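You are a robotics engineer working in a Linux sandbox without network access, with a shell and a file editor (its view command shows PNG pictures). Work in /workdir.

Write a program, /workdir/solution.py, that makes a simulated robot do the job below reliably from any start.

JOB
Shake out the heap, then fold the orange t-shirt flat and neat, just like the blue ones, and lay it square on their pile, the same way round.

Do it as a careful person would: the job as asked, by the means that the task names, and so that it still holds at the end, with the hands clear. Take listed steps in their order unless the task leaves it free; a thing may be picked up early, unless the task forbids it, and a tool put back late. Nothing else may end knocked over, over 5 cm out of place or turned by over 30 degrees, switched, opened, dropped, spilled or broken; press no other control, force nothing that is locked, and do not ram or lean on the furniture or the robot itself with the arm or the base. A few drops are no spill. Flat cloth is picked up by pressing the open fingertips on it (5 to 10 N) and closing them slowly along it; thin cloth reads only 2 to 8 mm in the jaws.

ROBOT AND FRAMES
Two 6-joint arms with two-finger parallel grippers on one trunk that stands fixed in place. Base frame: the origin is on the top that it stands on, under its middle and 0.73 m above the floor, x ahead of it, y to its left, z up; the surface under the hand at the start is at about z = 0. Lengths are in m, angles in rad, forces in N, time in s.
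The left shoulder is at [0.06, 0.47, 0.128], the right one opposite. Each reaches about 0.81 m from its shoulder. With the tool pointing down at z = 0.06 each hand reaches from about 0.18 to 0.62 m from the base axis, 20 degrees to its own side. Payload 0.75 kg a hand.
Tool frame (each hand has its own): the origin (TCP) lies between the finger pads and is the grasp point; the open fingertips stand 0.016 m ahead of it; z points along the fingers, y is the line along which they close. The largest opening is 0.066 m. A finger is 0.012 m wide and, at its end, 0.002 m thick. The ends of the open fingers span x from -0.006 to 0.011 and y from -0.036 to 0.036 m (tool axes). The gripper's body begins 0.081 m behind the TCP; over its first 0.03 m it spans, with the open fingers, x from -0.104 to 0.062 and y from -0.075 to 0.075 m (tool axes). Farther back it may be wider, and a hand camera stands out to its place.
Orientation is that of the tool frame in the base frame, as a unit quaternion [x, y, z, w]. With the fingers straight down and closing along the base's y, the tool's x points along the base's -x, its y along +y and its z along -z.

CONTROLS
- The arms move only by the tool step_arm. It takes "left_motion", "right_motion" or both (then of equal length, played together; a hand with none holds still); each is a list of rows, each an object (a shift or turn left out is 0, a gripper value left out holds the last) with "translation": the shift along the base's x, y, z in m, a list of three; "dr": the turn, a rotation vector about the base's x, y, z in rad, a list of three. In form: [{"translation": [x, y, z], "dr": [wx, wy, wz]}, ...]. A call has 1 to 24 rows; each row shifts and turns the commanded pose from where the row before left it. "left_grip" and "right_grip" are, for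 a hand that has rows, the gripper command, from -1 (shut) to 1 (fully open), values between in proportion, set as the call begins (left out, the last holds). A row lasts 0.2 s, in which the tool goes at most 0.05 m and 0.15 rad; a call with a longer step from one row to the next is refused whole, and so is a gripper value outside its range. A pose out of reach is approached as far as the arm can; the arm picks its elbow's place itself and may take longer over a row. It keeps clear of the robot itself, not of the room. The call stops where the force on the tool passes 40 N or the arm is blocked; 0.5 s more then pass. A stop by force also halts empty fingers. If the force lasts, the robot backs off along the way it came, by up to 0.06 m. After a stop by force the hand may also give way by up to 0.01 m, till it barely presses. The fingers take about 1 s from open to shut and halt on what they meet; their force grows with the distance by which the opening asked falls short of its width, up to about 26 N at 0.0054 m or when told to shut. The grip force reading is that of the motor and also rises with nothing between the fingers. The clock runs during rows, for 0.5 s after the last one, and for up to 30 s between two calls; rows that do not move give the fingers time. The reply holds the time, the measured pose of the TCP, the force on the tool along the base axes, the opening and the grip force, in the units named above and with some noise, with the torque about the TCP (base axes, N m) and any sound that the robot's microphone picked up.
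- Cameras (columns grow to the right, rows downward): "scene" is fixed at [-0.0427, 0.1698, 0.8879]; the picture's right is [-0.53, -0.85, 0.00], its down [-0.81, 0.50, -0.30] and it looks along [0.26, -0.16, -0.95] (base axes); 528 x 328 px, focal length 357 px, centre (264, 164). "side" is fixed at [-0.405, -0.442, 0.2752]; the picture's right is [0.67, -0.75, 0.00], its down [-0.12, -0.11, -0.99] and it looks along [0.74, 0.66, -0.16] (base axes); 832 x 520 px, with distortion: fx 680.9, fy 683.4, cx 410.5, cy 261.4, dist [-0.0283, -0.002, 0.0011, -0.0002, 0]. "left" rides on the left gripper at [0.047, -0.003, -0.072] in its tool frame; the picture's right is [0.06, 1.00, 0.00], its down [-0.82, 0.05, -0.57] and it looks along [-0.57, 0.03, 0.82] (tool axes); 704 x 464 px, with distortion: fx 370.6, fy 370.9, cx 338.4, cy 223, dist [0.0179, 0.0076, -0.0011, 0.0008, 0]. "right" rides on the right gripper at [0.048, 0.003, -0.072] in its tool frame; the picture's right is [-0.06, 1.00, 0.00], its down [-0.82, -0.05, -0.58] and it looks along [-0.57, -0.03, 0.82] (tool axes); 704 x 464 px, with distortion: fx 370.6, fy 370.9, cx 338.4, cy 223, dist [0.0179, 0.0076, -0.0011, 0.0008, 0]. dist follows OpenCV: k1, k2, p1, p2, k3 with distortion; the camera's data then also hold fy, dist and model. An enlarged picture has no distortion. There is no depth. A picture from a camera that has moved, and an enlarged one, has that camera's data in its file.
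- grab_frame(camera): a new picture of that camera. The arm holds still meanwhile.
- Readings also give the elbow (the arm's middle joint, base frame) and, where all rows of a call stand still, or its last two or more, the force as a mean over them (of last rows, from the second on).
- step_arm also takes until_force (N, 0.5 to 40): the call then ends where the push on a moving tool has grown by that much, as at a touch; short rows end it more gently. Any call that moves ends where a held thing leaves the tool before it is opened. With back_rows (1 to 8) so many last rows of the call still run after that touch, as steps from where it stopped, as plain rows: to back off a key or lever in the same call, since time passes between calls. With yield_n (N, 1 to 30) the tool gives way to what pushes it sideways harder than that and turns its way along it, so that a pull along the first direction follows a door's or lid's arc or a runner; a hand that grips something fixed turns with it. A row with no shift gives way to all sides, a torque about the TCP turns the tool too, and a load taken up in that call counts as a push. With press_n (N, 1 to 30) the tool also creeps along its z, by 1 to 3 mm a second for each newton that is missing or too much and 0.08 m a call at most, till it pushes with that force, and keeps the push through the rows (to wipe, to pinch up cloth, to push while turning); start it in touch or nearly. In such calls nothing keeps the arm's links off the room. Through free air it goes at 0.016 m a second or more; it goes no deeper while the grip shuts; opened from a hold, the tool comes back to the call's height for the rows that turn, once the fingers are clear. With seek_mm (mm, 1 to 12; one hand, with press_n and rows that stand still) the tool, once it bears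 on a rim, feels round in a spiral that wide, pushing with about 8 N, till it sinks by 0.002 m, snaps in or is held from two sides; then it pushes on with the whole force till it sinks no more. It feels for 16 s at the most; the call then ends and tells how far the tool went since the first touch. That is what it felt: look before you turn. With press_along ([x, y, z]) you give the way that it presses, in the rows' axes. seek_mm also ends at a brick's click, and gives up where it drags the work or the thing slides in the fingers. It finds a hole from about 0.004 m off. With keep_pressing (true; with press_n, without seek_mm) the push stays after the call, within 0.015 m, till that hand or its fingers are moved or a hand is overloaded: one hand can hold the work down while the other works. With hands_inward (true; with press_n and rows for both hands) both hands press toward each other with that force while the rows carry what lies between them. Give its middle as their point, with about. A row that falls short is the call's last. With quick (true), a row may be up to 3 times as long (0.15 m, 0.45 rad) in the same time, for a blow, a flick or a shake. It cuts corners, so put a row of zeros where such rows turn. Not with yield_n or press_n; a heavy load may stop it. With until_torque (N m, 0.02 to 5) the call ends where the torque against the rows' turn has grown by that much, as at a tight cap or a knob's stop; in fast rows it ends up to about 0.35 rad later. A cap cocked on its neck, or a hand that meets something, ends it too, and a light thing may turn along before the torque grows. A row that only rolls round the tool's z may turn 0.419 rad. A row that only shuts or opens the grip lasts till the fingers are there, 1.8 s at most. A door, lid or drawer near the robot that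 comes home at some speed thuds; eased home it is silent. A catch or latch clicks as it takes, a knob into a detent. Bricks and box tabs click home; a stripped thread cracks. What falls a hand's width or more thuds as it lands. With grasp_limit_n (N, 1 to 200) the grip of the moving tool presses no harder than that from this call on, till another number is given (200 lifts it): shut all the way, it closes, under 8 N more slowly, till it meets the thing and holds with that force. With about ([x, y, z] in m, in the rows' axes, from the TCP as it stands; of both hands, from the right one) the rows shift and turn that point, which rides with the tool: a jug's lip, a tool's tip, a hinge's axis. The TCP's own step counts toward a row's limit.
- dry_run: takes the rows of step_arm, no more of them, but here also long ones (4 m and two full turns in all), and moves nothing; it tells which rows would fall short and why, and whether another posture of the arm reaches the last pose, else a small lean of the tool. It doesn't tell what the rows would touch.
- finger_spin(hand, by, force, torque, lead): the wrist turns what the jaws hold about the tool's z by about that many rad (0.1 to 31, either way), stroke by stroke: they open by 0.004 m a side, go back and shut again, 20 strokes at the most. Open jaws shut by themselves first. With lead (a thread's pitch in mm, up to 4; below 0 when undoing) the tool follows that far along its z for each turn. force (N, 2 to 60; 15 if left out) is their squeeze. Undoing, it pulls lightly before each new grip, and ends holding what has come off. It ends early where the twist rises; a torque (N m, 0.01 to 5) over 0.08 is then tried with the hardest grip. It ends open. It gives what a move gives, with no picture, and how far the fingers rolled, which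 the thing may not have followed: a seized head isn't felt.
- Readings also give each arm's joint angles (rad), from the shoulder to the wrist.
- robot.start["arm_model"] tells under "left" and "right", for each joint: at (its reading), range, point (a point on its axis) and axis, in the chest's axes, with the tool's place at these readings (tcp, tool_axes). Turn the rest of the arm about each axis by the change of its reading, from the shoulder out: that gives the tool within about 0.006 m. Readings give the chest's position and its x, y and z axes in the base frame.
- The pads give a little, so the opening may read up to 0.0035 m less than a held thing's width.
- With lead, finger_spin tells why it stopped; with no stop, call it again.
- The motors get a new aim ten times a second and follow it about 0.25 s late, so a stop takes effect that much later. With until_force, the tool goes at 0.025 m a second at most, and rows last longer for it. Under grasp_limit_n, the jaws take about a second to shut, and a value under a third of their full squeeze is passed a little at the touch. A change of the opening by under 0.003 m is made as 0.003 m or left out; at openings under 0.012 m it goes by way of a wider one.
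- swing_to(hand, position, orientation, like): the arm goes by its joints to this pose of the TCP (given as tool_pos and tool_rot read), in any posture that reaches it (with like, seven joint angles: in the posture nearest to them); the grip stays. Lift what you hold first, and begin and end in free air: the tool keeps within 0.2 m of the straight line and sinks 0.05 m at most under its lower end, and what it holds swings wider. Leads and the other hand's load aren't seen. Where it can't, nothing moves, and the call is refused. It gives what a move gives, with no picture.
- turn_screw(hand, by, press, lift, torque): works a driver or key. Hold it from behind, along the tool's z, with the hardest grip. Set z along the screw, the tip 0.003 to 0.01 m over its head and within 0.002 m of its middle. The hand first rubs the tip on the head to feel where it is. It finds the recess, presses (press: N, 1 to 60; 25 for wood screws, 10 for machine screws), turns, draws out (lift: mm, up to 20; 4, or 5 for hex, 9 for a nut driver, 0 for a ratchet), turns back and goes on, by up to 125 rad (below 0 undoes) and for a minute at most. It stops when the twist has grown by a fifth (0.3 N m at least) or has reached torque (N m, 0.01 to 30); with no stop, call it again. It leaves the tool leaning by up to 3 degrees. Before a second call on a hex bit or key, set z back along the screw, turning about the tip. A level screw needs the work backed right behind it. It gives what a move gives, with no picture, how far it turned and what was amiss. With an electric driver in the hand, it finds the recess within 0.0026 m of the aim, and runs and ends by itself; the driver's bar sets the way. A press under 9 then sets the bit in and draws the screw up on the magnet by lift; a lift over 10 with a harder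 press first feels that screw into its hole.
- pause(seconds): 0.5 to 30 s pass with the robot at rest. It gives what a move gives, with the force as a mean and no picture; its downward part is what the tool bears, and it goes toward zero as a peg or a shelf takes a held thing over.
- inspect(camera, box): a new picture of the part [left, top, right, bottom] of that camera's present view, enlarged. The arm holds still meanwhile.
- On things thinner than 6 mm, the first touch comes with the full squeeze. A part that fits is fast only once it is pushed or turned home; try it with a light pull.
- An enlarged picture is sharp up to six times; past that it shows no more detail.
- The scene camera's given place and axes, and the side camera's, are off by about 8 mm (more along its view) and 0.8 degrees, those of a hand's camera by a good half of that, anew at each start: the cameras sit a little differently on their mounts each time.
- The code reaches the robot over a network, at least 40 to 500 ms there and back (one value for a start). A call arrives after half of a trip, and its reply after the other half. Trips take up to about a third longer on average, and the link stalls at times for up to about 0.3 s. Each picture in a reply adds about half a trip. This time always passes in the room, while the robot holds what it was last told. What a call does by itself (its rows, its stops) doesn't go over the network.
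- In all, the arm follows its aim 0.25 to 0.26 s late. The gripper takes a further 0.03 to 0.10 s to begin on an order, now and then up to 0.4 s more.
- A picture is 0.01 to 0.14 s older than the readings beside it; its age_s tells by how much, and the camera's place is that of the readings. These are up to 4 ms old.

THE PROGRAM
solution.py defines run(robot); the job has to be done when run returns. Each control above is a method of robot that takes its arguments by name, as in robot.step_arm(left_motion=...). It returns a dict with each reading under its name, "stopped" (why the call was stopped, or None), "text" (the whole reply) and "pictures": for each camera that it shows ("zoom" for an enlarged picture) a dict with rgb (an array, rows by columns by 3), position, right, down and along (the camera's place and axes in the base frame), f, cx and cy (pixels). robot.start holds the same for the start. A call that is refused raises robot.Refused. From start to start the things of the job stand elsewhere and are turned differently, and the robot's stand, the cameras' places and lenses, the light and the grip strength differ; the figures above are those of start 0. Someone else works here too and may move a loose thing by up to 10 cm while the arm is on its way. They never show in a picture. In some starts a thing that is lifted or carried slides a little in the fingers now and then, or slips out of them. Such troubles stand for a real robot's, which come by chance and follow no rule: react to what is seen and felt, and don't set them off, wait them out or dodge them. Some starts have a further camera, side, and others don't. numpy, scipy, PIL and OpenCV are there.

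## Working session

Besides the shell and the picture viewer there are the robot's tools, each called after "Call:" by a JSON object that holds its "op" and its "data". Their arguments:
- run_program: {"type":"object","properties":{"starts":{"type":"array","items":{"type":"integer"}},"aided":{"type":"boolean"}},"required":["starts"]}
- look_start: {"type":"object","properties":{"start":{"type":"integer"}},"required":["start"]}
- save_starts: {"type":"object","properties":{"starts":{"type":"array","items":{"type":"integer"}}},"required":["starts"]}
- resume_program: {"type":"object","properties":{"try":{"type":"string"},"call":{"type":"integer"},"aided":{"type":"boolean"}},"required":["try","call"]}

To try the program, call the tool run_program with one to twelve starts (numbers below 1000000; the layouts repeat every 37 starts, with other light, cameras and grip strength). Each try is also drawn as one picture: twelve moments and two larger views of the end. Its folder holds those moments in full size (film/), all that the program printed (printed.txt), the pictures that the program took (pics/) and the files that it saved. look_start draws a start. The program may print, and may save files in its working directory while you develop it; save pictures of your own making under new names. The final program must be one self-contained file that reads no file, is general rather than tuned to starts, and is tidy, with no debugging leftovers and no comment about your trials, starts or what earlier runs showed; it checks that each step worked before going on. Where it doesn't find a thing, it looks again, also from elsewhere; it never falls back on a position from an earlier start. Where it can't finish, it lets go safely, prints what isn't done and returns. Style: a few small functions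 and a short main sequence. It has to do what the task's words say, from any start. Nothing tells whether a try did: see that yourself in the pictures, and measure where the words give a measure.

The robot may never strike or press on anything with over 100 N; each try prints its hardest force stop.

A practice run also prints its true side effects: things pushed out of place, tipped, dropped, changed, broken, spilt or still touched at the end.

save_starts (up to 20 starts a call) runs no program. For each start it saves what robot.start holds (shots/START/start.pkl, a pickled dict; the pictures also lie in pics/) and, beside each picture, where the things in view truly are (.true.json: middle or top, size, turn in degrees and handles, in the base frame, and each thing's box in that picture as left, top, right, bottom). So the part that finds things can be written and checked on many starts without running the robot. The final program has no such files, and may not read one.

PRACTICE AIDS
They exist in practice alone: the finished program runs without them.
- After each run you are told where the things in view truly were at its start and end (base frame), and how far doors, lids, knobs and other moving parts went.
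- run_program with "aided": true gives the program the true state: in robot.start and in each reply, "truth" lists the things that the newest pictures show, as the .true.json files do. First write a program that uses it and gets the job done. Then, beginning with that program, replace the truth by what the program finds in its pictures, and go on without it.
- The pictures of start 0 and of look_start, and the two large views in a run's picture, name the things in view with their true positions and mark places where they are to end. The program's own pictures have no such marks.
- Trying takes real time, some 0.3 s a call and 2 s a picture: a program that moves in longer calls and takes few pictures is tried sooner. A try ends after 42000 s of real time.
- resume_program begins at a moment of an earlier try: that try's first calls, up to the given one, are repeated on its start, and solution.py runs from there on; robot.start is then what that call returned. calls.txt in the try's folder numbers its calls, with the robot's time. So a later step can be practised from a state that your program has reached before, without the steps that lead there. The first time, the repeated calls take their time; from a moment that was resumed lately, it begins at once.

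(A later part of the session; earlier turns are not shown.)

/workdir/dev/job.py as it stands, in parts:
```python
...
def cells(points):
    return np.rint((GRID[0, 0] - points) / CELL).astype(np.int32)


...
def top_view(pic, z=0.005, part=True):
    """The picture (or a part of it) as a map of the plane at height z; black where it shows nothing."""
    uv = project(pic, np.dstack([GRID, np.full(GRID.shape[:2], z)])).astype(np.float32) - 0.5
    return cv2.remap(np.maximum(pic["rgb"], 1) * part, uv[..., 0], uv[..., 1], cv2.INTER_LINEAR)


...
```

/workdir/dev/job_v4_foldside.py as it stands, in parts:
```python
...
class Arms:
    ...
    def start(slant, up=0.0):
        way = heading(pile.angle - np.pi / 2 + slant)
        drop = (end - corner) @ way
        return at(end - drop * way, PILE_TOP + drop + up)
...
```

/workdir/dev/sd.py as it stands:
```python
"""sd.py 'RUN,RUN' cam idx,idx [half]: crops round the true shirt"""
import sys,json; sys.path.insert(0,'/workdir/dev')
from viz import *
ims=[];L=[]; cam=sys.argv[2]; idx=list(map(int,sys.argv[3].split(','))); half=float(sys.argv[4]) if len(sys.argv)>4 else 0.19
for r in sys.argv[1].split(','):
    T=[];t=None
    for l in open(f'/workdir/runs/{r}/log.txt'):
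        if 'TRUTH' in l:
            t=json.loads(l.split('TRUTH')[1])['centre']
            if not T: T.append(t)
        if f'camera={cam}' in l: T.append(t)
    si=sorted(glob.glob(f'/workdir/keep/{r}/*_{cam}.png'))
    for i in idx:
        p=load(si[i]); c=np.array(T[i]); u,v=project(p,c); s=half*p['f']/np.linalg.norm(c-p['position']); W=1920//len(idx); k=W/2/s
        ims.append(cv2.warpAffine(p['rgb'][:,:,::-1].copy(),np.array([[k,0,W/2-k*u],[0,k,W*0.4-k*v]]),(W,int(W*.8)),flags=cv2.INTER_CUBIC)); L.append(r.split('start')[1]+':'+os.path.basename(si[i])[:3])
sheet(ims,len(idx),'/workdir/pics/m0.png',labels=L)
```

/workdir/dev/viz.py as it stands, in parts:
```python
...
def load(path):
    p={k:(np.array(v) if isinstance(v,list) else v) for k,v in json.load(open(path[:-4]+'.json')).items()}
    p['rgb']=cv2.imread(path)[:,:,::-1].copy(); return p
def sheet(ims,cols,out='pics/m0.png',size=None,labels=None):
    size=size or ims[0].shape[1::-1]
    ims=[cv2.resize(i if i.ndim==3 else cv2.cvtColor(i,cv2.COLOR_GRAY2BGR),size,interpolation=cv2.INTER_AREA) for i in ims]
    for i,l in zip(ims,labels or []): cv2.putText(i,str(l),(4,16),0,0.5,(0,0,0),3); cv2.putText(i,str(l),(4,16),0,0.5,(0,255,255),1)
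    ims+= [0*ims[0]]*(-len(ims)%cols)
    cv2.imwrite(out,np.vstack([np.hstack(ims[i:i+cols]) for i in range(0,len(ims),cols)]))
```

```bash
cd /workdir; cat dev/holds.py dev/fits.py; python3 dev/holds.py '04[0-3]*'
```

```text
import sys,json,glob,re; sys.path.insert(0,'/workdir/dev')
from job import *
np.set_printoptions(precision=1,suppress=True,linewidth=200)
rows=[]
for r in sorted(sum([glob.glob('/workdir/runs/'+g) for g in sys.argv[1].split(',')],[])):
    st=None
    for l in open(r+'/log.txt'):
        if 'TRUTH' in l: t=json.loads(l.split('TRUTH')[1])
        m=re.match(r'fit (\[.*?\]) ([\d.]+)',l)
        if m: f=json.loads(m[1]); st=dict(fit=f,c0=float(m[2]),own=np.array(t['own_corners']),pin={},g={},n={},kind='flat' if f[4]>0.3 else 'T' if abs(np.cos(f[3]))<0.35 else 'side' if abs(np.cos(f[3]))>0.93 else 'D')
        if st and 'step_arm' in l:
            for h,p,n,g in re.findall(r' ([LR])(\[.*?\]) F.*? n=(\S+) g=(\S+)',l):
                if {'L':'left','R':'right'}[h]+'_grip=-1.0' in l: st['pin'][h]=np.array(json.loads(p))
                st['g'][h]=float(g); st['n'][h]=int(n); st[h]=np.array(json.loads(p))
            call=l.split()[0]
        m=re.match(r'laid (\[.*?\]) ([\d.]+)',l)
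        if m and st:
            f=np.array(json.loads(m[1])); hs='LR' if np.cos(f[2])>0 else 'RL'; own=np.array(t['own_corners'])
            d0=[100*norm(st['own'][2*i:2*i+2,:2]-st['pin'][h][:2],axis=1).min() for i,h in enumerate(hs)]
            d1=[100*norm(own[2*i:2*i+2]-st[h]+(0,0,0.016),axis=1).min() for i,h in enumerate(hs)]
            rows.append((float(m[2]),'%-12s #%-4s %-4s %s c0 %.2f pinch-corner hem %.1f slv %.1f | laid %.1f %.1f | gap %.1f %.1f n %2d %2d apart %.1f -> %.1f'%(r[14:],call,st['kind'],hs,st['c0'],*d0,*d1,*[1e3*st['g'][h] for h in hs],*[st['n'][h] for h in hs],100*norm(st['pin']['L']-st['pin']['R']),100*norm(st['L']-st['R']))))
            st=None
for c,s in sorted(rows,key=lambda x:(x[1].split()[2],x[0])): print('%.2f'%c,s)
"""fits.py RUNGLOB [width [cols [kinds]]]: each look with its logged fit drawn in, a start to a row"""
import sys,re; sys.path.insert(0,'/workdir/dev')
import viz,glob,json
from job import *
W=int(sys.argv[2]) if len(sys.argv)>2 else 260; cols=int(sys.argv[3]) if len(sys.argv)>3 else 6; kinds=tuple((sys.argv[4] if len(sys.argv)>4 else 'fit,laid').split(','))
ims=[];L=[]
for r in sum([sorted(glob.glob('/workdir/runs/'+g)) for g in sys.argv[1].split(',')],[]):
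    pics=[p for p in sorted(glob.glob(r.replace('runs','keep')+'/*_scene.png') or glob.glob(r+'/pics/*_scene.png'))]; lines=open(r+'/log.txt').readlines()
    k=len(pics)-sum('camera=scene' in l and 'grab' in l for l in lines)-1
    for l in lines:
        if 'grab_frame camera=scene' in l: k+=1; n=l.split()[0]
        if l.startswith(kinds) and not re.search(r'/[12] flaw|/0.0[24]/',l):
            o=top_view(viz.load(pics[k]))[:,:,::-1].copy(); m=re.match(r'(fit|laid) (\[.*?\])',l)
            if m:
                for q in cells(placed(np.array(json.loads(m[2])),along(OUTLINE,0.02))): cv2.circle(o,(int(q[1]),int(q[0])),1,(0,255,0),-1)
            ims.append(o[170:470,130:470]); L.append(f"{r.split('start')[1]}#{n} {l.split()[0]} "+(' '.join(l.split(']')[1].split()[:3 if ' s ' in l else 1]) if m else ''))

viz.sheet(ims,cols,'/workdir/pics/m0.png',size=(W,W*300//340),labels=L)
0.08 041_start3   #65   D    LR c0 0.18 pinch-corner hem 3.0 slv 2.8 | laid 2.2 2.6 | gap 2.8 2.2 n 33 33 apart 35.8 -> 35.8
0.10 041_start18  #82   D    RL c0 0.15 pinch-corner hem 1.1 slv 1.4 | laid 2.2 1.2 | gap 2.4 2.6 n 23 23 apart 35.3 -> 36.1
0.11 041_start24  #38   D    LR c0 0.40 pinch-corner hem 1.6 slv 1.9 | laid 1.7 1.4 | gap 3.5 2.7 n  8 34 apart 36.7 -> 36.5
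0.17 040_start16  #34   D    RL c0 1.01 pinch-corner hem 4.0 slv 2.3 | laid 2.3 1.3 | gap 2.1 2.3 n 21 21 apart 35.9 -> 36.0
0.17 042_start16  #42   D    RL c0 0.35 pinch-corner hem 3.8 slv 2.6 | laid 1.9 1.5 | gap 1.9 2.7 n 21 21 apart 33.7 -> 34.6
0.18 041_start20  #78   D    LR c0 1.25 pinch-corner hem 1.7 slv 3.1 | laid 1.6 2.3 | gap 4.1 2.0 n  3 24 apart 34.6 -> 36.9
0.18 043_start43  #48   D    RL c0 0.28 pinch-corner hem 2.3 slv 2.4 | laid 1.8 0.7 | gap 3.2 2.7 n 23 22 apart 32.8 -> 31.1
0.20 042_start10  #42   D    LR c0 0.60 pinch-corner hem 3.3 slv 1.9 | laid 3.3 2.0 | gap 3.5 2.3 n 31 31 apart 32.1 -> 32.9
0.21 043_start49  #111  D    LR c0 0.11 pinch-corner hem 2.2 slv 1.8 | laid 1.7 1.2 | gap 3.0 2.4 n 33 33 apart 34.8 -> 34.1
0.21 043_start5   #84   D    RL c0 0.12 pinch-corner hem 2.1 slv 1.6 | laid 3.4 0.7 | gap 2.0 2.8 n 28 28 apart 31.2 -> 32.8
0.22 041_start0   #119  D    LR c0 0.07 pinch-corner hem 0.8 slv 1.3 | laid 1.0 1.0 | gap 2.5 4.3 n 20  5 apart 36.1 -> 35.6
0.26 042_start11  #51   D    RL c0 0.23 pinch-corner hem 3.3 slv 1.7 | laid 2.9 1.1 | gap 4.9 3.9 n 22  5 apart 31.4 -> 33.2
0.26 042_start5   #86   D    RL c0 0.41 pinch-corner hem 2.0 slv 3.0 | laid 1.6 1.5 | gap 3.9 2.8 n 28 28 apart 33.2 -> 33.1
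0.30 040_start2   #34   D    LR c0 0.55 pinch-corner hem 0.9 slv 1.3 | laid 1.2 1.0 | gap 3.5 2.4 n 33 34 apart 36.4 -> 35.7
0.35 041_start18  #311  D    LR c0 0.38 pinch-corner hem 3.3 slv 3.2 | laid 2.9 2.1 | gap 3.1 3.6 n 23  8 apart 33.9 -> 34.9
0.35 041_start24  #187  D    LR c0 0.17 pinch-corner hem 0.8 slv 1.2 | laid 2.1 1.1 | gap 2.5 2.7 n 33 33 apart 35.9 -> 36.0
0.37 040_start7   #34   D    RL c0 0.33 pinch-corner hem 1.3 slv 3.5 | laid 3.3 2.3 | gap 3.4 3.4 n 34  9 apart 33.1 -> 35.7
0.39 040_start3   #34   D    LR c0 0.64 pinch-corner hem 2.5 slv 2.3 | laid 1.8 2.3 | gap 2.4 2.2 n 33 34 apart 35.3 -> 35.8
0.39 043_start11  #48   D    RL c0 0.37 pinch-corner hem 1.5 slv 2.4 | laid 2.0 1.0 | gap 2.6 4.6 n 33  4 apart 28.7 -> 31.2
0.39 043_start39  #88   D    RL c0 0.87 pinch-corner hem 1.6 slv 1.6 | laid 1.9 1.5 | gap 3.1 3.3 n 20 19 apart 31.2 -> 33.2
0.40 040_start8   #34   D    RL c0 0.41 pinch-corner hem 1.4 slv 2.7 | laid 2.5 2.3 | gap 3.1 2.7 n 33 33 apart 32.0 -> 33.5
0.41 042_start26  #72   D    RL c0 0.80 pinch-corner hem 1.4 slv 2.9 | laid 4.3 1.6 | gap 3.6 2.4 n 28 28 apart 30.2 -> 30.6
0.43 041_start2   #58   D    RL c0 0.44 pinch-corner hem 1.9 slv 4.0 | laid 1.5 2.8 | gap 4.8 3.5 n  4  5 apart 32.3 -> 35.5
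0.49 042_start13  #42   D    RL c0 0.37 pinch-corner hem 4.7 slv 1.9 | laid 4.9 2.2 | gap 2.1 2.7 n 33 33 apart 32.6 -> 33.8
0.50 040_start15  #52   D    LR c0 0.29 pinch-corner hem 3.0 slv 2.3 | laid 2.5 1.2 | gap 3.4 2.9 n 33 34 apart 30.6 -> 32.8
0.54 041_start7   #38   D    RL c0 0.16 pinch-corner hem 1.5 slv 3.9 | laid 2.6 2.9 | gap 2.6 2.6 n 33 34 apart 32.2 -> 35.2
0.55 040_start5   #34   D    RL c0 1.26 pinch-corner hem 35.5 slv 3.4 | laid 39.6 2.8 | gap 2.2 3.4 n 28 28 apart 33.6 -> 34.1
0.57 042_start21  #42   D    RL c0 0.58 pinch-corner hem 1.8 slv 2.8 | laid 0.6 1.4 | gap 4.2 2.3 n 33 33 apart 32.2 -> 33.4
0.59 043_start59  #39   D    RL c0 1.20 pinch-corner hem 1.8 slv 3.5 | laid 1.8 2.4 | gap 7.0 2.8 n  6 32 apart 30.2 -> 32.5
0.61 040_start10  #52   D    RL c0 0.42 pinch-corner hem 3.0 slv 1.9 | laid 3.2 1.3 | gap 3.5 2.5 n 31 31 apart 30.3 -> 33.8
0.61 042_start0   #78   D    LR c0 0.34 pinch-corner hem 1.1 slv 2.7 | laid 0.8 1.3 | gap 2.5 4.0 n 25  7 apart 36.7 -> 36.6
0.70 041_start5   #185  D    LR c0 0.33 pinch-corner hem 1.1 slv 2.6 | laid 2.6 2.3 | gap 2.8 2.2 n 28 28 apart 34.6 -> 34.8
0.76 041_start10  #58   D    RL c0 0.39 pinch-corner hem 1.9 slv 1.9 | laid 2.3 1.1 | gap 2.3 3.2 n 31 11 apart 29.7 -> 32.6
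0.81 042_start9   #42   D    LR c0 0.19 pinch-corner hem 3.5 slv 1.6 | laid 2.2 1.7 | gap 2.4 1.9 n 26 26 apart 36.9 -> 36.9
0.82 043_start26  #180  D    RL c0 0.33 pinch-corner hem 12.4 slv 37.9 | laid 30.9 31.7 | gap 1.9 2.9 n 28 28 apart 36.3 -> 29.5
0.83 041_start18  #249  D    LR c0 0.30 pinch-corner hem 2.2 slv 3.0 | laid 2.2 1.4 | gap 3.6 2.9 n 23 23 apart 33.0 -> 34.3
0.85 042_start0   #118  D    LR c0 0.06 pinch-corner hem 0.6 slv 2.2 | laid 0.5 1.8 | gap 2.5 4.3 n 26  3 apart 35.3 -> 35.4
0.89 041_start15  #82   D    LR c0 0.72 pinch-corner hem 4.3 slv 2.0 | laid 3.2 1.6 | gap 2.2 2.9 n 33 33 apart 34.7 -> 33.7
0.90 043_start26  #39   D    LR c0 0.53 pinch-corner hem 1.5 slv 2.8 | laid 5.3 2.0 | gap 1.9 2.8 n 28 28 apart 33.2 -> 30.3
0.91 043_start10  #148  D    LR c0 0.57 pinch-corner hem 0.7 slv 1.5 | laid 1.2 1.7 | gap 3.0 2.5 n 31 31 apart 36.0 -> 33.4
0.97 040_start6   #34   D    RL c0 0.45 pinch-corner hem 2.4 slv 1.1 | laid 1.7 1.2 | gap 4.4 2.5 n 29 29 apart 33.3 -> 33.6
0.99 041_start16  #38   D    RL c0 0.38 pinch-corner hem 5.2 slv 2.4 | laid 2.6 0.9 | gap 1.3 3.6 n 22  4 apart 33.0 -> 35.5
1.02 040_start22  #75   D    LR c0 0.36 pinch-corner hem 1.9 slv 1.5 | laid 2.6 1.0 | gap 3.6 2.5 n 33 33 apart 32.3 -> 35.4
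1.10 043_start10  #115  D    LR c0 0.29 pinch-corner hem 1.1 slv 2.4 | laid 0.9 1.5 | gap 4.4 2.3 n 32 31 apart 31.8 -> 33.1
1.12 043_start10  #39   D    LR c0 1.04 pinch-corner hem 3.7 slv 1.3 | laid 1.1 1.1 | gap 2.3 2.3 n 31 30 apart 29.8 -> 31.1
1.33 043_start10  #82   D    LR c0 0.45 pinch-corner hem 1.8 slv 1.9 | laid 1.4 1.9 | gap 3.7 2.3 n 31 31 apart 30.5 -> 31.9
1.36 043_start21  #167  D    LR c0 0.69 pinch-corner hem 1.0 slv 1.7 | laid 2.5 0.7 | gap 3.2 2.5 n 33 33 apart 36.9 -> 32.6
1.41 041_start26  #152  D    RL c0 0.34 pinch-corner hem 15.1 slv 36.2 | laid 32.1 31.7 | gap 2.0 2.8 n 28 28 apart 33.8 -> 30.5
2.34 043_start3   #39   D    LR c0 0.92 pinch-corner hem 3.5 slv 2.1 | laid 3.3 1.8 | gap 2.2 3.8 n 33 33 apart 28.1 -> 29.9
0.09 043_start59  #172  T    RL c0 0.47 pinch-corner hem 0.4 slv 1.0 | laid 1.5 1.5 | gap 1.7 2.5 n 31 12 apart 32.5 -> 33.5
0.13 042_start3   #93   T    RL c0 0.32 pinch-corner hem 1.1 slv 2.9 | laid 2.0 1.4 | gap 3.9 2.8 n  7 32 apart 32.8 -> 34.4
0.14 041_start0   #38   T    LR c0 0.48 pinch-corner hem 5.1 slv 1.1 | laid 3.2 2.1 | gap 2.2 2.8 n 22 26 apart 35.5 -> 36.1
0.14 041_start26  #38   T    LR c0 0.69 pinch-corner hem 5.8 slv 5.1 | laid 5.9 5.3 | gap 2.2 3.8 n 28 29 apart 30.1 -> 28.6
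0.16 040_start0   #34   T    RL c0 0.23 pinch-corner hem 2.3 slv 1.8 | laid 1.9 0.9 | gap 3.1 2.8 n 26 26 apart 34.1 -> 34.3
0.18 041_start18  #463  T    RL c0 0.64 pinch-corner hem 2.3 slv 3.4 | laid 1.9 2.7 | gap 4.1 3.1 n  5 23 apart 33.9 -> 35.0
0.19 043_start5   #167  T    RL c0 0.16 pinch-corner hem 2.3 slv 3.7 | laid 1.6 1.0 | gap 2.5 2.5 n 26  7 apart 32.9 -> 34.3
0.31 042_start13  #222  T    LR c0 0.59 pinch-corner hem 2.7 slv 1.1 | laid 1.6 2.3 | gap 2.3 2.9 n 32 33 apart 35.7 -> 32.5
0.42 042_start1   #84   T    RL c0 0.20 pinch-corner hem 3.2 slv 2.3 | laid 2.9 2.0 | gap 2.3 1.6 n 33 33 apart 34.6 -> 33.9
0.50 043_start3   #73   T    RL c0 0.26 pinch-corner hem 2.3 slv 0.8 | laid 1.2 3.1 | gap 1.8 2.9 n 34 33 apart 33.3 -> 32.1
0.57 041_start7   #71   T    LR c0 0.42 pinch-corner hem 4.8 slv 1.1 | laid 2.3 1.6 | gap 2.4 3.1 n 33 33 apart 34.7 -> 36.4
0.58 041_start7   #123  T    LR c0 0.96 pinch-corner hem 1.7 slv 4.2 | laid 1.4 3.3 | gap 2.9 2.4 n 33 33 apart 34.2 -> 36.3
0.58 042_start3   #42   T    RL c0 0.53 pinch-corner hem 2.5 slv 4.1 | laid 2.1 3.4 | gap 3.4 1.9 n  8 32 apart 33.2 -> 30.0
0.72 041_start5   #139  T    LR c0 0.34 pinch-corner hem 2.9 slv 3.6 | laid 1.4 3.4 | gap 2.2 4.8 n 28 28 apart 31.3 -> 34.3
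0.77 042_start0   #42   T    LR c0 0.37 pinch-corner hem 7.2 slv 1.7 | laid 4.0 1.6 | gap 3.1 2.5 n 26 26 apart 26.3 -> 29.6
1.03 042_start1   #48   T    RL c0 0.19 pinch-corner hem 2.8 slv 1.1 | laid 3.1 1.3 | gap 2.1 1.6 n 33 33 apart 34.2 -> 35.0
1.17 043_start44  #73   T    RL c0 0.23 pinch-corner hem 2.5 slv 1.4 | laid 2.2 0.4 | gap 2.3 1.7 n  6 32 apart 35.5 -> 35.3
1.24 043_start49  #75   T    LR c0 0.33 pinch-corner hem 4.4 slv 0.9 | laid 3.6 1.3 | gap 1.1 3.5 n 33 33 apart 28.6 -> 27.9
1.51 040_start1   #39   T    RL c0 0.14 pinch-corner hem 3.1 slv 1.7 | laid 1.6 2.2 | gap 3.2 1.6 n 33 33 apart 31.2 -> 33.9
1.55 040_start22  #34   T    LR c0 1.19 pinch-corner hem 1.5 slv 1.2 | laid 3.4 2.2 | gap 3.2 3.0 n 10 32 apart 31.8 -> 32.9
1.57 043_start21  #60   T    LR c0 0.16 pinch-corner hem 2.8 slv 2.6 | laid 1.3 2.2 | gap 2.1 2.7 n 33 33 apart 35.1 -> 33.8
1.62 040_start8   #97   T    RL c0 1.01 pinch-corner hem 2.1 slv 2.2 | laid 1.8 2.1 | gap 4.1 2.8 n  6 33 apart 32.5 -> 34.5
1.62 043_start39  #135  T    LR c0 0.13 pinch-corner hem 1.7 slv 1.5 | laid 1.3 1.8 | gap 1.5 3.5 n 20 20 apart 30.3 -> 32.0
1.64 040_start7   #74   T    RL c0 0.23 pinch-corner hem 2.1 slv 2.8 | laid 1.7 2.5 | gap 3.8 1.9 n  9 11 apart 34.2 -> 35.1
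1.87 043_start44  #180  T    RL c0 0.28 pinch-corner hem 2.3 slv 2.2 | laid 1.9 1.0 | gap 2.0 1.7 n  4 32 apart 34.4 -> 34.9
2.54 040_start1   #100  T    RL c0 0.61 pinch-corner hem 14.4 slv 38.6 | laid 35.4 34.2 | gap 2.5 2.3 n 32 33 apart 37.3 -> 35.4
0.05 040_start15  #93   flat LR c0 0.79 pinch-corner hem 1.9 slv 9.6 | laid 2.2 7.1 | gap 2.2 2.2 n 33 31 apart 34.5 -> 40.1
0.07 041_start18  #343  flat LR c0 0.24 pinch-corner hem 2.5 slv 2.0 | laid 1.7 1.7 | gap 3.6 2.9 n 23 23 apart 34.0 -> 34.2
0.08 040_start3   #77   flat LR c0 0.23 pinch-corner hem 2.4 slv 2.0 | laid 2.4 0.9 | gap 2.1 1.7 n 33 33 apart 35.8 -> 36.4
0.08 041_start26  #72   flat LR c0 0.50 pinch-corner hem 3.3 slv 6.1 | laid 2.7 6.1 | gap 2.8 2.6 n 28 28 apart 32.9 -> 32.5
0.09 041_start3   #78   flat LR c0 0.08 pinch-corner hem 3.3 slv 1.7 | laid 2.6 2.4 | gap 2.2 1.4 n 33 32 apart 35.7 -> 35.3
0.10 042_start26  #105  flat RL c0 0.78 pinch-corner hem 3.7 slv 0.7 | laid 2.6 2.4 | gap 4.1 3.0 n  5 28 apart 28.7 -> 32.0
0.10 043_start5   #183  flat RL c0 0.27 pinch-corner hem 0.5 slv 2.5 | laid 1.2 0.7 | gap 2.2 4.8 n 28  3 apart 35.4 -> 34.9
0.12 040_start15  #113  flat LR c0 0.76 pinch-corner hem 3.0 slv 5.8 | laid 3.0 4.0 | gap 2.2 2.4 n 33 33 apart 36.3 -> 37.1
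0.12 040_start8   #77   flat RL c0 1.34 pinch-corner hem 2.1 slv 0.8 | laid 2.1 0.8 | gap 2.2 3.8 n 33  9 apart 34.8 -> 34.6
0.13 041_start7   #97   flat LR c0 0.50 pinch-corner hem 2.4 slv 2.6 | laid 2.0 2.2 | gap 3.8 3.4 n  4 34 apart 35.4 -> 35.7
0.14 041_start18  #98   flat RL c0 0.38 pinch-corner hem 2.2 slv 2.1 | laid 1.3 1.1 | gap 2.6 4.4 n 23  2 apart 36.2 -> 35.5
0.14 043_start5   #100  flat RL c0 1.16 pinch-corner hem 5.8 slv 1.6 | laid 3.7 0.8 | gap 1.4 3.1 n 28 28 apart 31.4 -> 32.7
0.16 041_start18  #327  flat LR c0 0.31 pinch-corner hem 2.8 slv 2.2 | laid 2.2 1.7 | gap 2.4 3.6 n 23  6 apart 34.9 -> 35.2
0.16 041_start24  #54   flat LR c0 0.11 pinch-corner hem 2.3 slv 1.4 | laid 1.8 1.3 | gap 2.2 2.2 n 33 24 apart 36.6 -> 36.2
0.16 042_start5   #104  flat RL c0 0.40 pinch-corner hem 1.8 slv 2.0 | laid 1.8 2.0 | gap 2.5 2.2 n 28 28 apart 34.3 -> 33.8
0.19 042_start1   #99   flat RL c0 0.37 pinch-corner hem 2.2 slv 4.3 | laid 1.8 3.1 | gap 2.3 3.0 n 33 33 apart 33.4 -> 34.7
0.21 042_start10  #60   flat LR c0 0.21 pinch-corner hem 2.3 slv 2.2 | laid 1.8 0.8 | gap 2.3 2.1 n 31 30 apart 35.7 -> 33.8
0.21 043_start59  #185  flat RL c0 0.08 pinch-corner hem 3.4 slv 1.9 | laid 2.8 1.3 | gap 2.2 3.9 n 32 27 apart 34.5 -> 34.9
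0.30 042_start9   #99   flat LR c0 1.23 pinch-corner hem 0.8 slv 17.6 | laid 0.7 13.7 | gap 3.4 1.9 n 26 26 apart 37.0 -> 34.9
0.36 041_start2   #71   flat RL c0 1.26 pinch-corner hem 1.1 slv 2.8 | laid 1.3 2.4 | gap 4.0 3.1 n  7 33 apart 34.0 -> 36.1
0.37 042_start4   #63   flat LR c0 0.78 pinch-corner hem 1.2 slv 2.1 | laid 2.1 2.0 | gap 2.6 2.9 n 26 25 apart 35.0 -> 33.3
0.41 041_start15  #114  flat LR c0 0.19 pinch-corner hem 2.7 slv 2.6 | laid 2.0 2.1 | gap 2.7 2.9 n 33 33 apart 34.7 -> 35.3
0.41 041_start7   #136  flat LR c0 0.59 pinch-corner hem 2.2 slv 1.9 | laid 2.1 1.7 | gap 4.3 2.9 n  4 30 apart 35.0 -> 35.2
0.44 043_start39  #101  flat RL c0 0.78 pinch-corner hem 5.5 slv 2.4 | laid 5.2 2.3 | gap 3.3 2.2 n 20 20 apart 29.2 -> 31.0
0.45 041_start26  #51   flat LR c0 0.19 pinch-corner hem 3.3 slv 3.6 | laid 3.6 4.1 | gap 2.0 2.5 n 24 28 apart 32.3 -> 32.9
0.45 042_start13  #57   flat RL c0 0.67 pinch-corner hem 1.3 slv 2.4 | laid 1.5 2.3 | gap 2.9 2.3 n 33 34 apart 34.2 -> 33.5
0.47 040_start7   #94   flat RL c0 0.10 pinch-corner hem 2.7 slv 1.9 | laid 1.6 1.3 | gap 2.4 2.4 n 33 32 apart 34.6 -> 35.5
0.53 041_start15  #98   flat LR c0 1.50 pinch-corner hem 5.4 slv 2.1 | laid 5.1 1.8 | gap 2.2 3.2 n 33 33 apart 31.5 -> 34.7
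0.54 041_start26  #106  flat LR c0 1.39 pinch-corner hem 3.4 slv 1.9 | laid 3.6 0.9 | gap 4.0 2.2 n 28 28 apart 28.9 -> 31.0
0.57 041_start0   #51   flat LR c0 0.12 pinch-corner hem 2.2 slv 2.1 | laid 1.5 0.8 | gap 2.5 3.1 n 26 26 apart 34.5 -> 33.8
0.58 041_start16  #93   flat RL c0 1.43 pinch-corner hem 4.0 slv 1.2 | laid 3.4 0.9 | gap 3.8 4.2 n 21 21 apart 29.8 -> 33.0
0.60 041_start16  #106  flat RL c0 1.69 pinch-corner hem 2.5 slv 2.9 | laid 1.4 1.2 | gap 2.1 2.9 n 21 21 apart 32.2 -> 35.3
0.64 042_start3   #108  flat RL c0 0.14 pinch-corner hem 0.6 slv 1.8 | laid 1.3 1.2 | gap 1.9 3.1 n 33 32 apart 35.1 -> 34.9
0.65 041_start0   #72   flat LR c0 0.77 pinch-corner hem 1.8 slv 1.6 | laid 1.0 1.3 | gap 4.3 3.1 n  8 26 apart 33.6 -> 35.0
0.65 041_start7   #84   flat LR c0 0.21 pinch-corner hem 1.7 slv 2.0 | laid 0.8 1.1 | gap 2.6 3.1 n 33 33 apart 36.2 -> 34.9
0.66 042_start21  #102  flat RL c0 1.20 pinch-corner hem 2.1 slv 2.0 | laid 0.2 2.2 | gap 2.1 2.3 n 33 33 apart 31.1 -> 33.7
0.66 042_start9   #72   flat LR c0 1.07 pinch-corner hem 1.1 slv 1.2 | laid 1.4 1.4 | gap 3.4 2.8 n 26 26 apart 35.2 -> 36.5
0.74 041_start16  #59   flat RL c0 1.08 pinch-corner hem 3.3 slv 0.4 | laid 2.1 1.2 | gap 2.7 4.2 n 21 21 apart 31.7 -> 34.9
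0.76 042_start21  #57   flat RL c0 0.81 pinch-corner hem 1.3 slv 1.9 | laid 1.7 2.2 | gap 2.5 2.3 n 33 32 apart 35.0 -> 36.1
0.77 040_start16  #77   flat RL c0 0.52 pinch-corner hem 1.4 slv 2.9 | laid 0.9 2.4 | gap 2.9 2.1 n 21 16 apart 33.2 -> 35.7
0.78 040_start0   #58   flat RL c0 1.29 pinch-corner hem 2.6 slv 0.8 | laid 2.2 0.9 | gap 3.1 4.7 n 26 26 apart 34.2 -> 34.5
0.81 041_start26  #85   flat LR c0 0.12 pinch-corner hem 3.2 slv 2.9 | laid 3.5 3.1 | gap 3.2 2.8 n 28 28 apart 33.1 -> 32.3
0.83 041_start16  #72   flat RL c0 1.27 pinch-corner hem 4.4 slv 2.6 | laid 3.6 2.3 | gap 2.9 2.3 n 21 20 apart 31.9 -> 35.1
0.84 041_start10  #71   flat RL c0 1.34 pinch-corner hem 0.6 slv 2.5 | laid 1.0 1.4 | gap 2.5 3.9 n 31  5 apart 35.0 -> 35.2
0.87 043_start59  #52   flat RL c0 1.18 pinch-corner hem 2.1 slv 1.9 | laid 2.4 0.9 | gap 3.1 2.8 n  7 30 apart 34.8 -> 34.7
0.88 040_start10  #75   flat RL c0 0.72 pinch-corner hem 1.6 slv 1.7 | laid 0.9 1.6 | gap 2.1 3.2 n 26 31 apart 33.7 -> 35.9
0.88 042_start9   #57   flat LR c0 0.60 pinch-corner hem 2.5 slv 8.7 | laid 0.7 4.3 | gap 3.2 1.8 n 24 26 apart 37.0 -> 36.4
0.91 042_start9   #114  flat LR c0 0.90 pinch-corner hem 3.1 slv 0.9 | laid 2.8 1.4 | gap 2.3 1.7 n 26 26 apart 35.7 -> 35.5
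0.93 040_start6   #77   flat RL c0 1.05 pinch-corner hem 3.8 slv 7.4 | laid 1.9 5.8 | gap 2.3 1.9 n 29 27 apart 32.2 -> 34.3
0.98 042_start21  #142  flat RL c0 1.11 pinch-corner hem 3.3 slv 6.1 | laid 3.5 4.7 | gap 1.7 2.5 n 32 34 apart 33.0 -> 36.6
0.99 042_start21  #72   flat RL c0 0.76 pinch-corner hem 1.4 slv 1.3 | laid 1.7 1.2 | gap 2.3 2.9 n 33 33 apart 31.8 -> 34.9
1.15 043_start3   #86   flat RL c0 0.60 pinch-corner hem 1.9 slv 2.5 | laid 1.4 2.4 | gap 2.2 3.8 n 33  5 apart 35.0 -> 34.3
1.18 043_start59  #138  flat RL c0 0.50 pinch-corner hem 6.0 slv 2.7 | laid 5.4 2.7 | gap 2.2 2.8 n 31 31 apart 32.4 -> 34.2
1.21 042_start21  #87   flat RL c0 1.21 pinch-corner hem 2.3 slv 3.9 | laid 3.3 4.4 | gap 1.9 2.1 n 33 33 apart 32.3 -> 34.7
1.22 042_start3   #57   flat RL c0 0.80 pinch-corner hem 5.8 slv 1.7 | laid 6.6 0.4 | gap 1.7 2.3 n 32 33 apart 30.5 -> 31.7
1.24 040_start2   #77   flat LR c0 0.48 pinch-corner hem 1.0 slv 2.1 | laid 1.2 1.7 | gap 3.1 2.2 n 34 33 apart 35.8 -> 35.8
1.25 041_start26  #119  flat LR c0 1.51 pinch-corner hem 7.3 slv 2.4 | laid 10.8 2.0 | gap 1.9 2.2 n 28 28 apart 30.6 -> 31.3
1.26 041_start0   #85   flat LR c0 0.70 pinch-corner hem 2.9 slv 2.2 | laid 3.0 2.1 | gap 2.2 1.9 n 26 26 apart 32.8 -> 34.5
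1.29 040_start6   #57   flat RL c0 1.66 pinch-corner hem 6.3 slv 7.7 | laid 5.9 7.6 | gap 2.3 3.0 n 29 29 apart 31.8 -> 34.1
1.35 041_start16  #127  flat RL c0 0.53 pinch-corner hem 2.4 slv 0.3 | laid 2.7 0.8 | gap 2.5 3.8 n 21 21 apart 36.1 -> 35.6
1.37 040_start2   #57   flat LR c0 1.07 pinch-corner hem 1.6 slv 5.3 | laid 1.6 5.4 | gap 2.9 4.0 n 34 33 apart 34.8 -> 35.6
1.41 041_start18  #265  flat LR c0 1.50 pinch-corner hem 5.7 slv 2.5 | laid 7.1 2.3 | gap 2.6 2.9 n 23 24 apart 29.2 -> 33.7
1.42 042_start9   #129  flat LR c0 0.86 pinch-corner hem 2.8 slv 6.0 | laid 1.5 4.8 | gap 2.9 1.7 n 26 26 apart 35.8 -> 34.6
1.46 040_start3   #97   flat LR c0 0.36 pinch-corner hem 3.0 slv 1.8 | laid 2.5 1.0 | gap 2.2 1.8 n 33 33 apart 36.3 -> 36.0
1.51 040_start0   #78   flat RL c0 0.14 pinch-corner hem 2.0 slv 2.4 | laid 1.7 2.3 | gap 2.2 2.8 n 26 26 apart 33.2 -> 34.2
1.51 041_start16  #140  flat RL c0 1.70 pinch-corner hem 3.2 slv 0.6 | laid 2.0 0.6 | gap 3.2 4.2 n 21 22 apart 28.3 -> 33.0
1.51 042_start3   #127  flat RL c0 0.72 pinch-corner hem 6.3 slv 0.4 | laid 3.1 0.6 | gap 2.1 3.0 n 33 33 apart 34.5 -> 36.4
1.58 043_start26  #125  flat LR c0 0.69 pinch-corner hem 3.6 slv 2.8 | laid 8.2 2.2 | gap 1.8 2.8 n 28 28 apart 30.0 -> 29.7
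1.66 040_start16  #57   flat RL c0 1.28 pinch-corner hem 1.8 slv 5.6 | laid 1.2 3.4 | gap 4.2 4.2 n 21 21 apart 34.3 -> 36.1
1.66 040_start8   #57   flat RL c0 1.36 pinch-corner hem 1.8 slv 1.4 | laid 2.0 2.3 | gap 2.4 2.8 n 33 33 apart 32.9 -> 34.7
1.80 041_start7   #110  flat LR c0 0.11 pinch-corner hem 2.1 slv 2.6 | laid 1.3 1.6 | gap 2.9 2.4 n 34  5 apart 35.6 -> 35.8
1.82 040_start3   #57   flat LR c0 0.58 pinch-corner hem 3.7 slv 4.2 | laid 3.5 3.0 | gap 2.1 2.8 n 32 33 apart 33.8 -> 35.5
0.50 042_start26  #90   side RL c0 1.16 pinch-corner hem 5.3 slv 3.1 | laid 5.2 1.3 | gap 3.4 3.4 n 28  5 apart 29.1 -> 30.8
0.76 042_start4   #45   side LR c0 0.53 pinch-corner hem 1.5 slv 3.2 | laid 1.5 1.6 | gap 3.5 3.2 n  4  2 apart 35.7 -> 34.8
0.93 043_start5   #121  side RL c0 0.78 pinch-corner hem 5.3 slv 1.8 | laid 3.1 1.3 | gap 1.7 2.8 n 28 28 apart 31.7 -> 33.5
0.98 042_start21  #127  side RL c0 0.60 pinch-corner hem 3.4 slv 2.2 | laid 2.3 0.8 | gap 2.3 2.1 n 33 33 apart 33.3 -> 35.5
1.56 043_start44  #39   side RL c0 1.21 pinch-corner hem 3.0 slv 1.7 | laid 3.6 0.6 | gap 3.0 2.0 n 33 33 apart 33.0 -> 34.4
```

```bash
cd /workdir; cat > dev/first.py <<'E'
"""first.py RUNS width cols: for each hold, the look before and the first lay"""
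import sys,re; sys.path.insert(0,'/workdir/dev')
import viz,glob,json
from job import *
W=int(sys.argv[2]); cols=int(sys.argv[3])
ims=[];L=[]
for r in sum([sorted(glob.glob('/workdir/runs/'+g)) for g in sys.argv[1].split(',')],[]):
    pics=sorted(glob.glob(r.replace('runs','keep')+'/*_scene.png')); lines=open(r+'/log.txt').readlines()
    k=len(pics)-sum('camera=scene' in l and 'grab' in l for l in lines)-1; prev=None
    for l in lines:
        if 'grab_frame camera=scene' in l: k+=1; n=l.split()[0]
        if 'TRUTH' in l: t=json.loads(l.split('TRUTH')[1])
        m=re.match(r'(fit|laid) (\[.*?\]) ([\d.]+)',l)
        if m:
            o=cv2.resize(top_view(viz.load(pics[k]))[170:470,130:470,::-1],None,fx=2,fy=2,interpolation=cv2.INTER_CUBIC)
            o=np.clip(o*(215/np.percentile(o[...,2],97)),0,255).astype(np.uint8)
            if 't' in globals():
                for q,c in zip(cells(np.array(t['own_corners'])[:,:2]),[(0,255,0)]*2+[(255,0,0)]*2): cv2.circle(o,(2*int(q[1]-130),2*int(q[0]-170)),4,c,-1)
            cur=o,f"{r.split('start')[1]}#{n} {m[1]} {m[3]}"
            if m[1]=='fit': prev=cur
            elif prev:
                for o,s in (prev,cur): ims.append(o);L.append(s)
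                prev=None
viz.sheet(ims,cols,'/workdir/pics/m0.png',size=(W,W*300//340),labels=L)
E
python3 dev/first.py 043_start21,043_start10,043_start44,043_start26,043_start39 320 6
```

```text
(no output)
```

View /workdir/pics/m0.png

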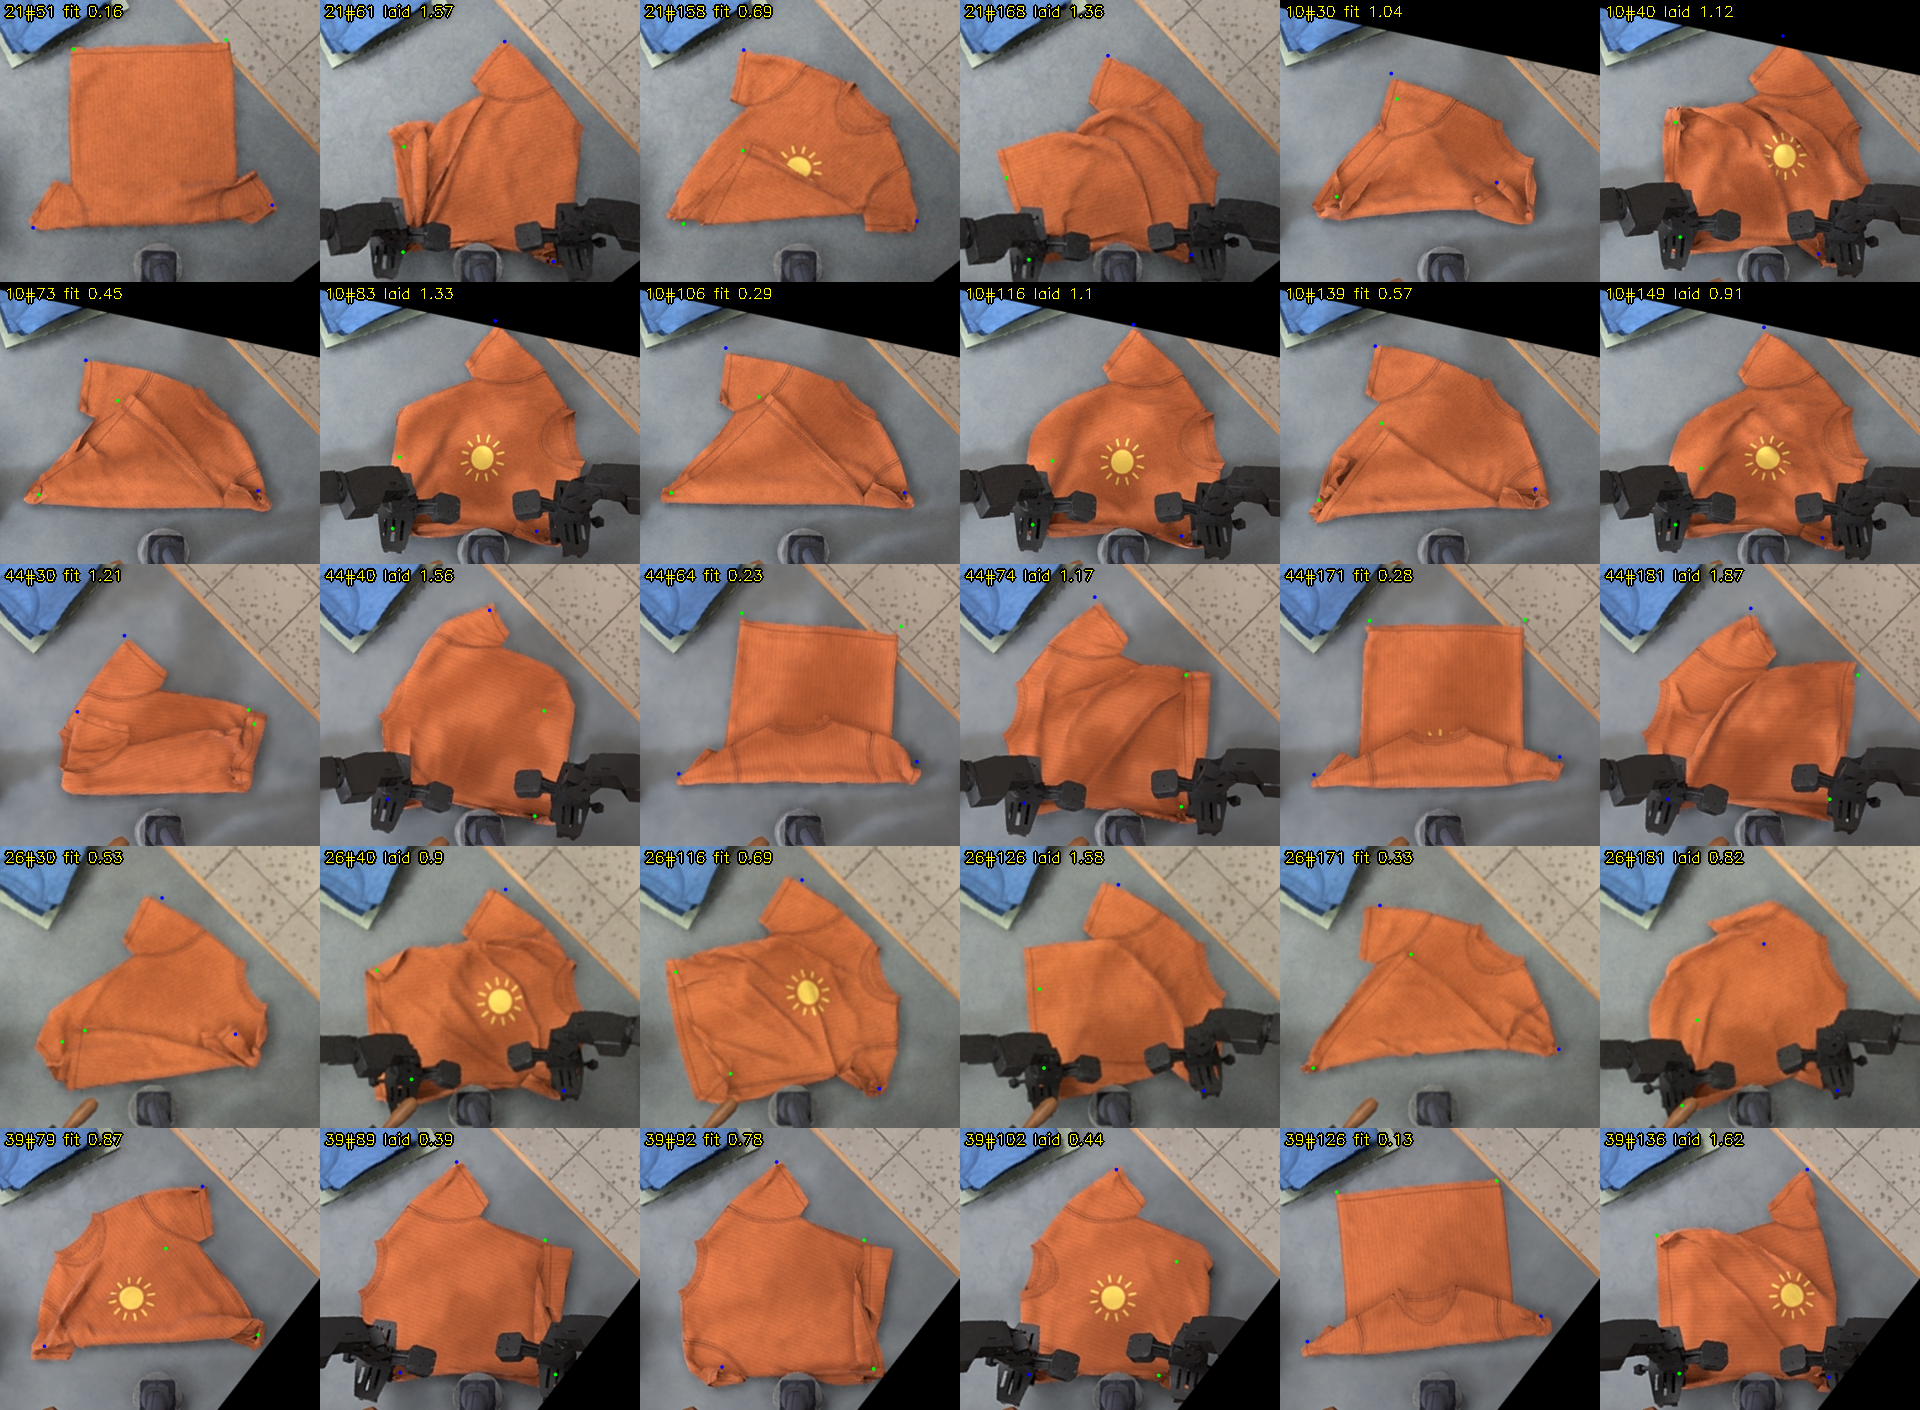

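```bash
cd /workdir; python3 dev/sd.py 043_start3,043_start11,043_start43,043_start49,043_start59 side 1,2,3,4 0.2; cat dev/kin.py; python3 -c "
import pickle; s=pickle.load(open('shots/0/start.pkl','rb')); print([j['range'] for j in s['arm_model']['left']['joints']] if 'joints' in s['arm_model']['left'] else s['arm_model']['left'])"; cat dev/piles.json
```

```text
"""Exact joint angles along a list of fingertip poses."""
import sys; sys.path.insert(0,'/workdir/dev')
from job import *
R=Rotation
def joints(h,poses):
    out=[];prev=None
    for p in poses:
        r=tilted(p[4:])*R.from_rotvec([0,0,p[3]])*R.from_quat([0,1,0,0]); w=p[:3]-r.apply([0,0,0.216])-SHOULDER[h]; d=norm(w); b=np.arctan2(w[1],w[0]); m=np.arctan2(np.hypot(*w[:2]),w[2])
        up=m-np.arccos(np.clip((d*d+0.3058**2-0.09)/(2*d*0.3058),-1,1)); f=m+np.arccos(np.clip((d*d+0.09-0.3058**2)/(2*d*0.3),-1,1))
        a,pitch,c=(R.from_euler('ZY',[b,f]).inv()*r).as_euler('ZYZ'); s=[np.array([a,pitch,c]),np.array([a-np.pi*np.sign(a),-pitch,c-np.pi*np.sign(c)])]
        if prev is not None:
            s=[np.unwrap([prev,k],axis=0)[1] for k in s]; s.sort(key=lambda k:norm(k-prev))
        elif abs(a)>2.2: s=s[::-1]
        prev=s[0]; out.append([d,up-0.196,*prev[:2],-SIDE[h]*prev[2]])
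    return np.array(out)  # span, joint 2, forearm roll, pitch, roll
{'at': [0.8306, 0.60842, 0.0, 0.91874, 0.0007, 1.62857, 0.82851], 'range': [[-3.05433, 3.05433], [-1.81514, 1.22173], [0.0, 0.0], [0.03491, 3.10669], [-3.05433, 3.05433], [-1.8326, 2.19911], [-3.05433, 3.05433]], 'point': [[0.06, 0.47, -0.048], [0.06, 0.47, 0.0], [0.06, 0.47, 0.0], [0.2086, 0.3073, 0.2122], [0.3434, 0.1598, 0.2209], [0.4108, 0.086, 0.2252], [0.4097, 0.0871, 0.1205]], 'axis': [[0.0, 0.0, -1.0], [0.7383, 0.6744, 0.0], [0.0, 0.0, 0.0], [0.7383, 0.6744, 0.0], [-0.6738, 0.7376, -0.0436], [0.7383, 0.6744, -0.0007], [0.0101, -0.01, 0.9999]], 'slides': [False, False, False, False, False, False, False], 'tcp': [0.4088, 0.088, 0.0255], 'tool_axes': [[-1.0, 0.0013, 0.0093], [0.0014, 0.9999, 0.01], [-0.0093, 0.01, -0.9999]]}
{"0": [0.492, 0.158, 1.0821041362364843], "1": [0.481, 0.167, 0.8203047484373349], "2": [0.554, 0.258, 0.4886921905584123], "3": [0.555, 0.255, 0.7853981633974483], "4": [0.507, 0.178, 0.9075712110370514], "5": [0.555, 0.254, 0.5934119456780721], "6": [0.557, 0.228, 0.7504915783575618], "7": [0.554, 0.253, 0.8552113334772214], "8": [0.56, 0.239, 0.8028514559173916], "9": [0.425, 0.111, 0.9773843811168246], "10": [0.573, 0.246, 0.3839724354387525], "11": [0.563, 0.24, 0.6632251157578453], "12": [0.503, 0.169, 0.6457718232379019], "13": [0.561, 0.257, 0.8552113334772214], "14": [0.558, 0.243, 0.7504915783575618], "15": [0.564, 0.241, 0.9773843811168246], "16": [0.546, 0.241, 0.9250245035569946], "17": [0.498, 0.175, 0.9250245035569946], "18": [0.552, 0.254, 0.8203047484373349], "19": [0.506, 0.177, 1.0471975511965976], "20": [0.57, 0.239, 0.6108652381980153], "21": [0.565, 0.249, 0.5235987755982988], "22": [0.549, 0.246, 0.767944870877505], "23": [0.572, 0.238, 0.9424777960769379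], "24": [0.488, 0.189, 0.6981317007977318], "25": [0.504, 0.178, 0.8377580409572782], "26": [0.554, 0.233, 1.0471975511965976], "27": [0.554, 0.235, 0.8203047484373349], "28": [0.559, 0.243, 0.7330382858376184], "29": [0.567, 0.234, 0.7504915783575618], "30": [0.499, 0.174, 0.5759586531581288], "31": [0.422, 0.11, 0.7155849933176751], "32": [0.561, 0.242, 0.6981317007977318], "33": [0.555, 0.254, 0.9075712110370514], "34": [0.575, 0.244, 0.6806784082777885], "35": [0.57, 0.242, 0.8726646259971648], "36": [0.572, 0.249, 0.8203047484373349]}
```

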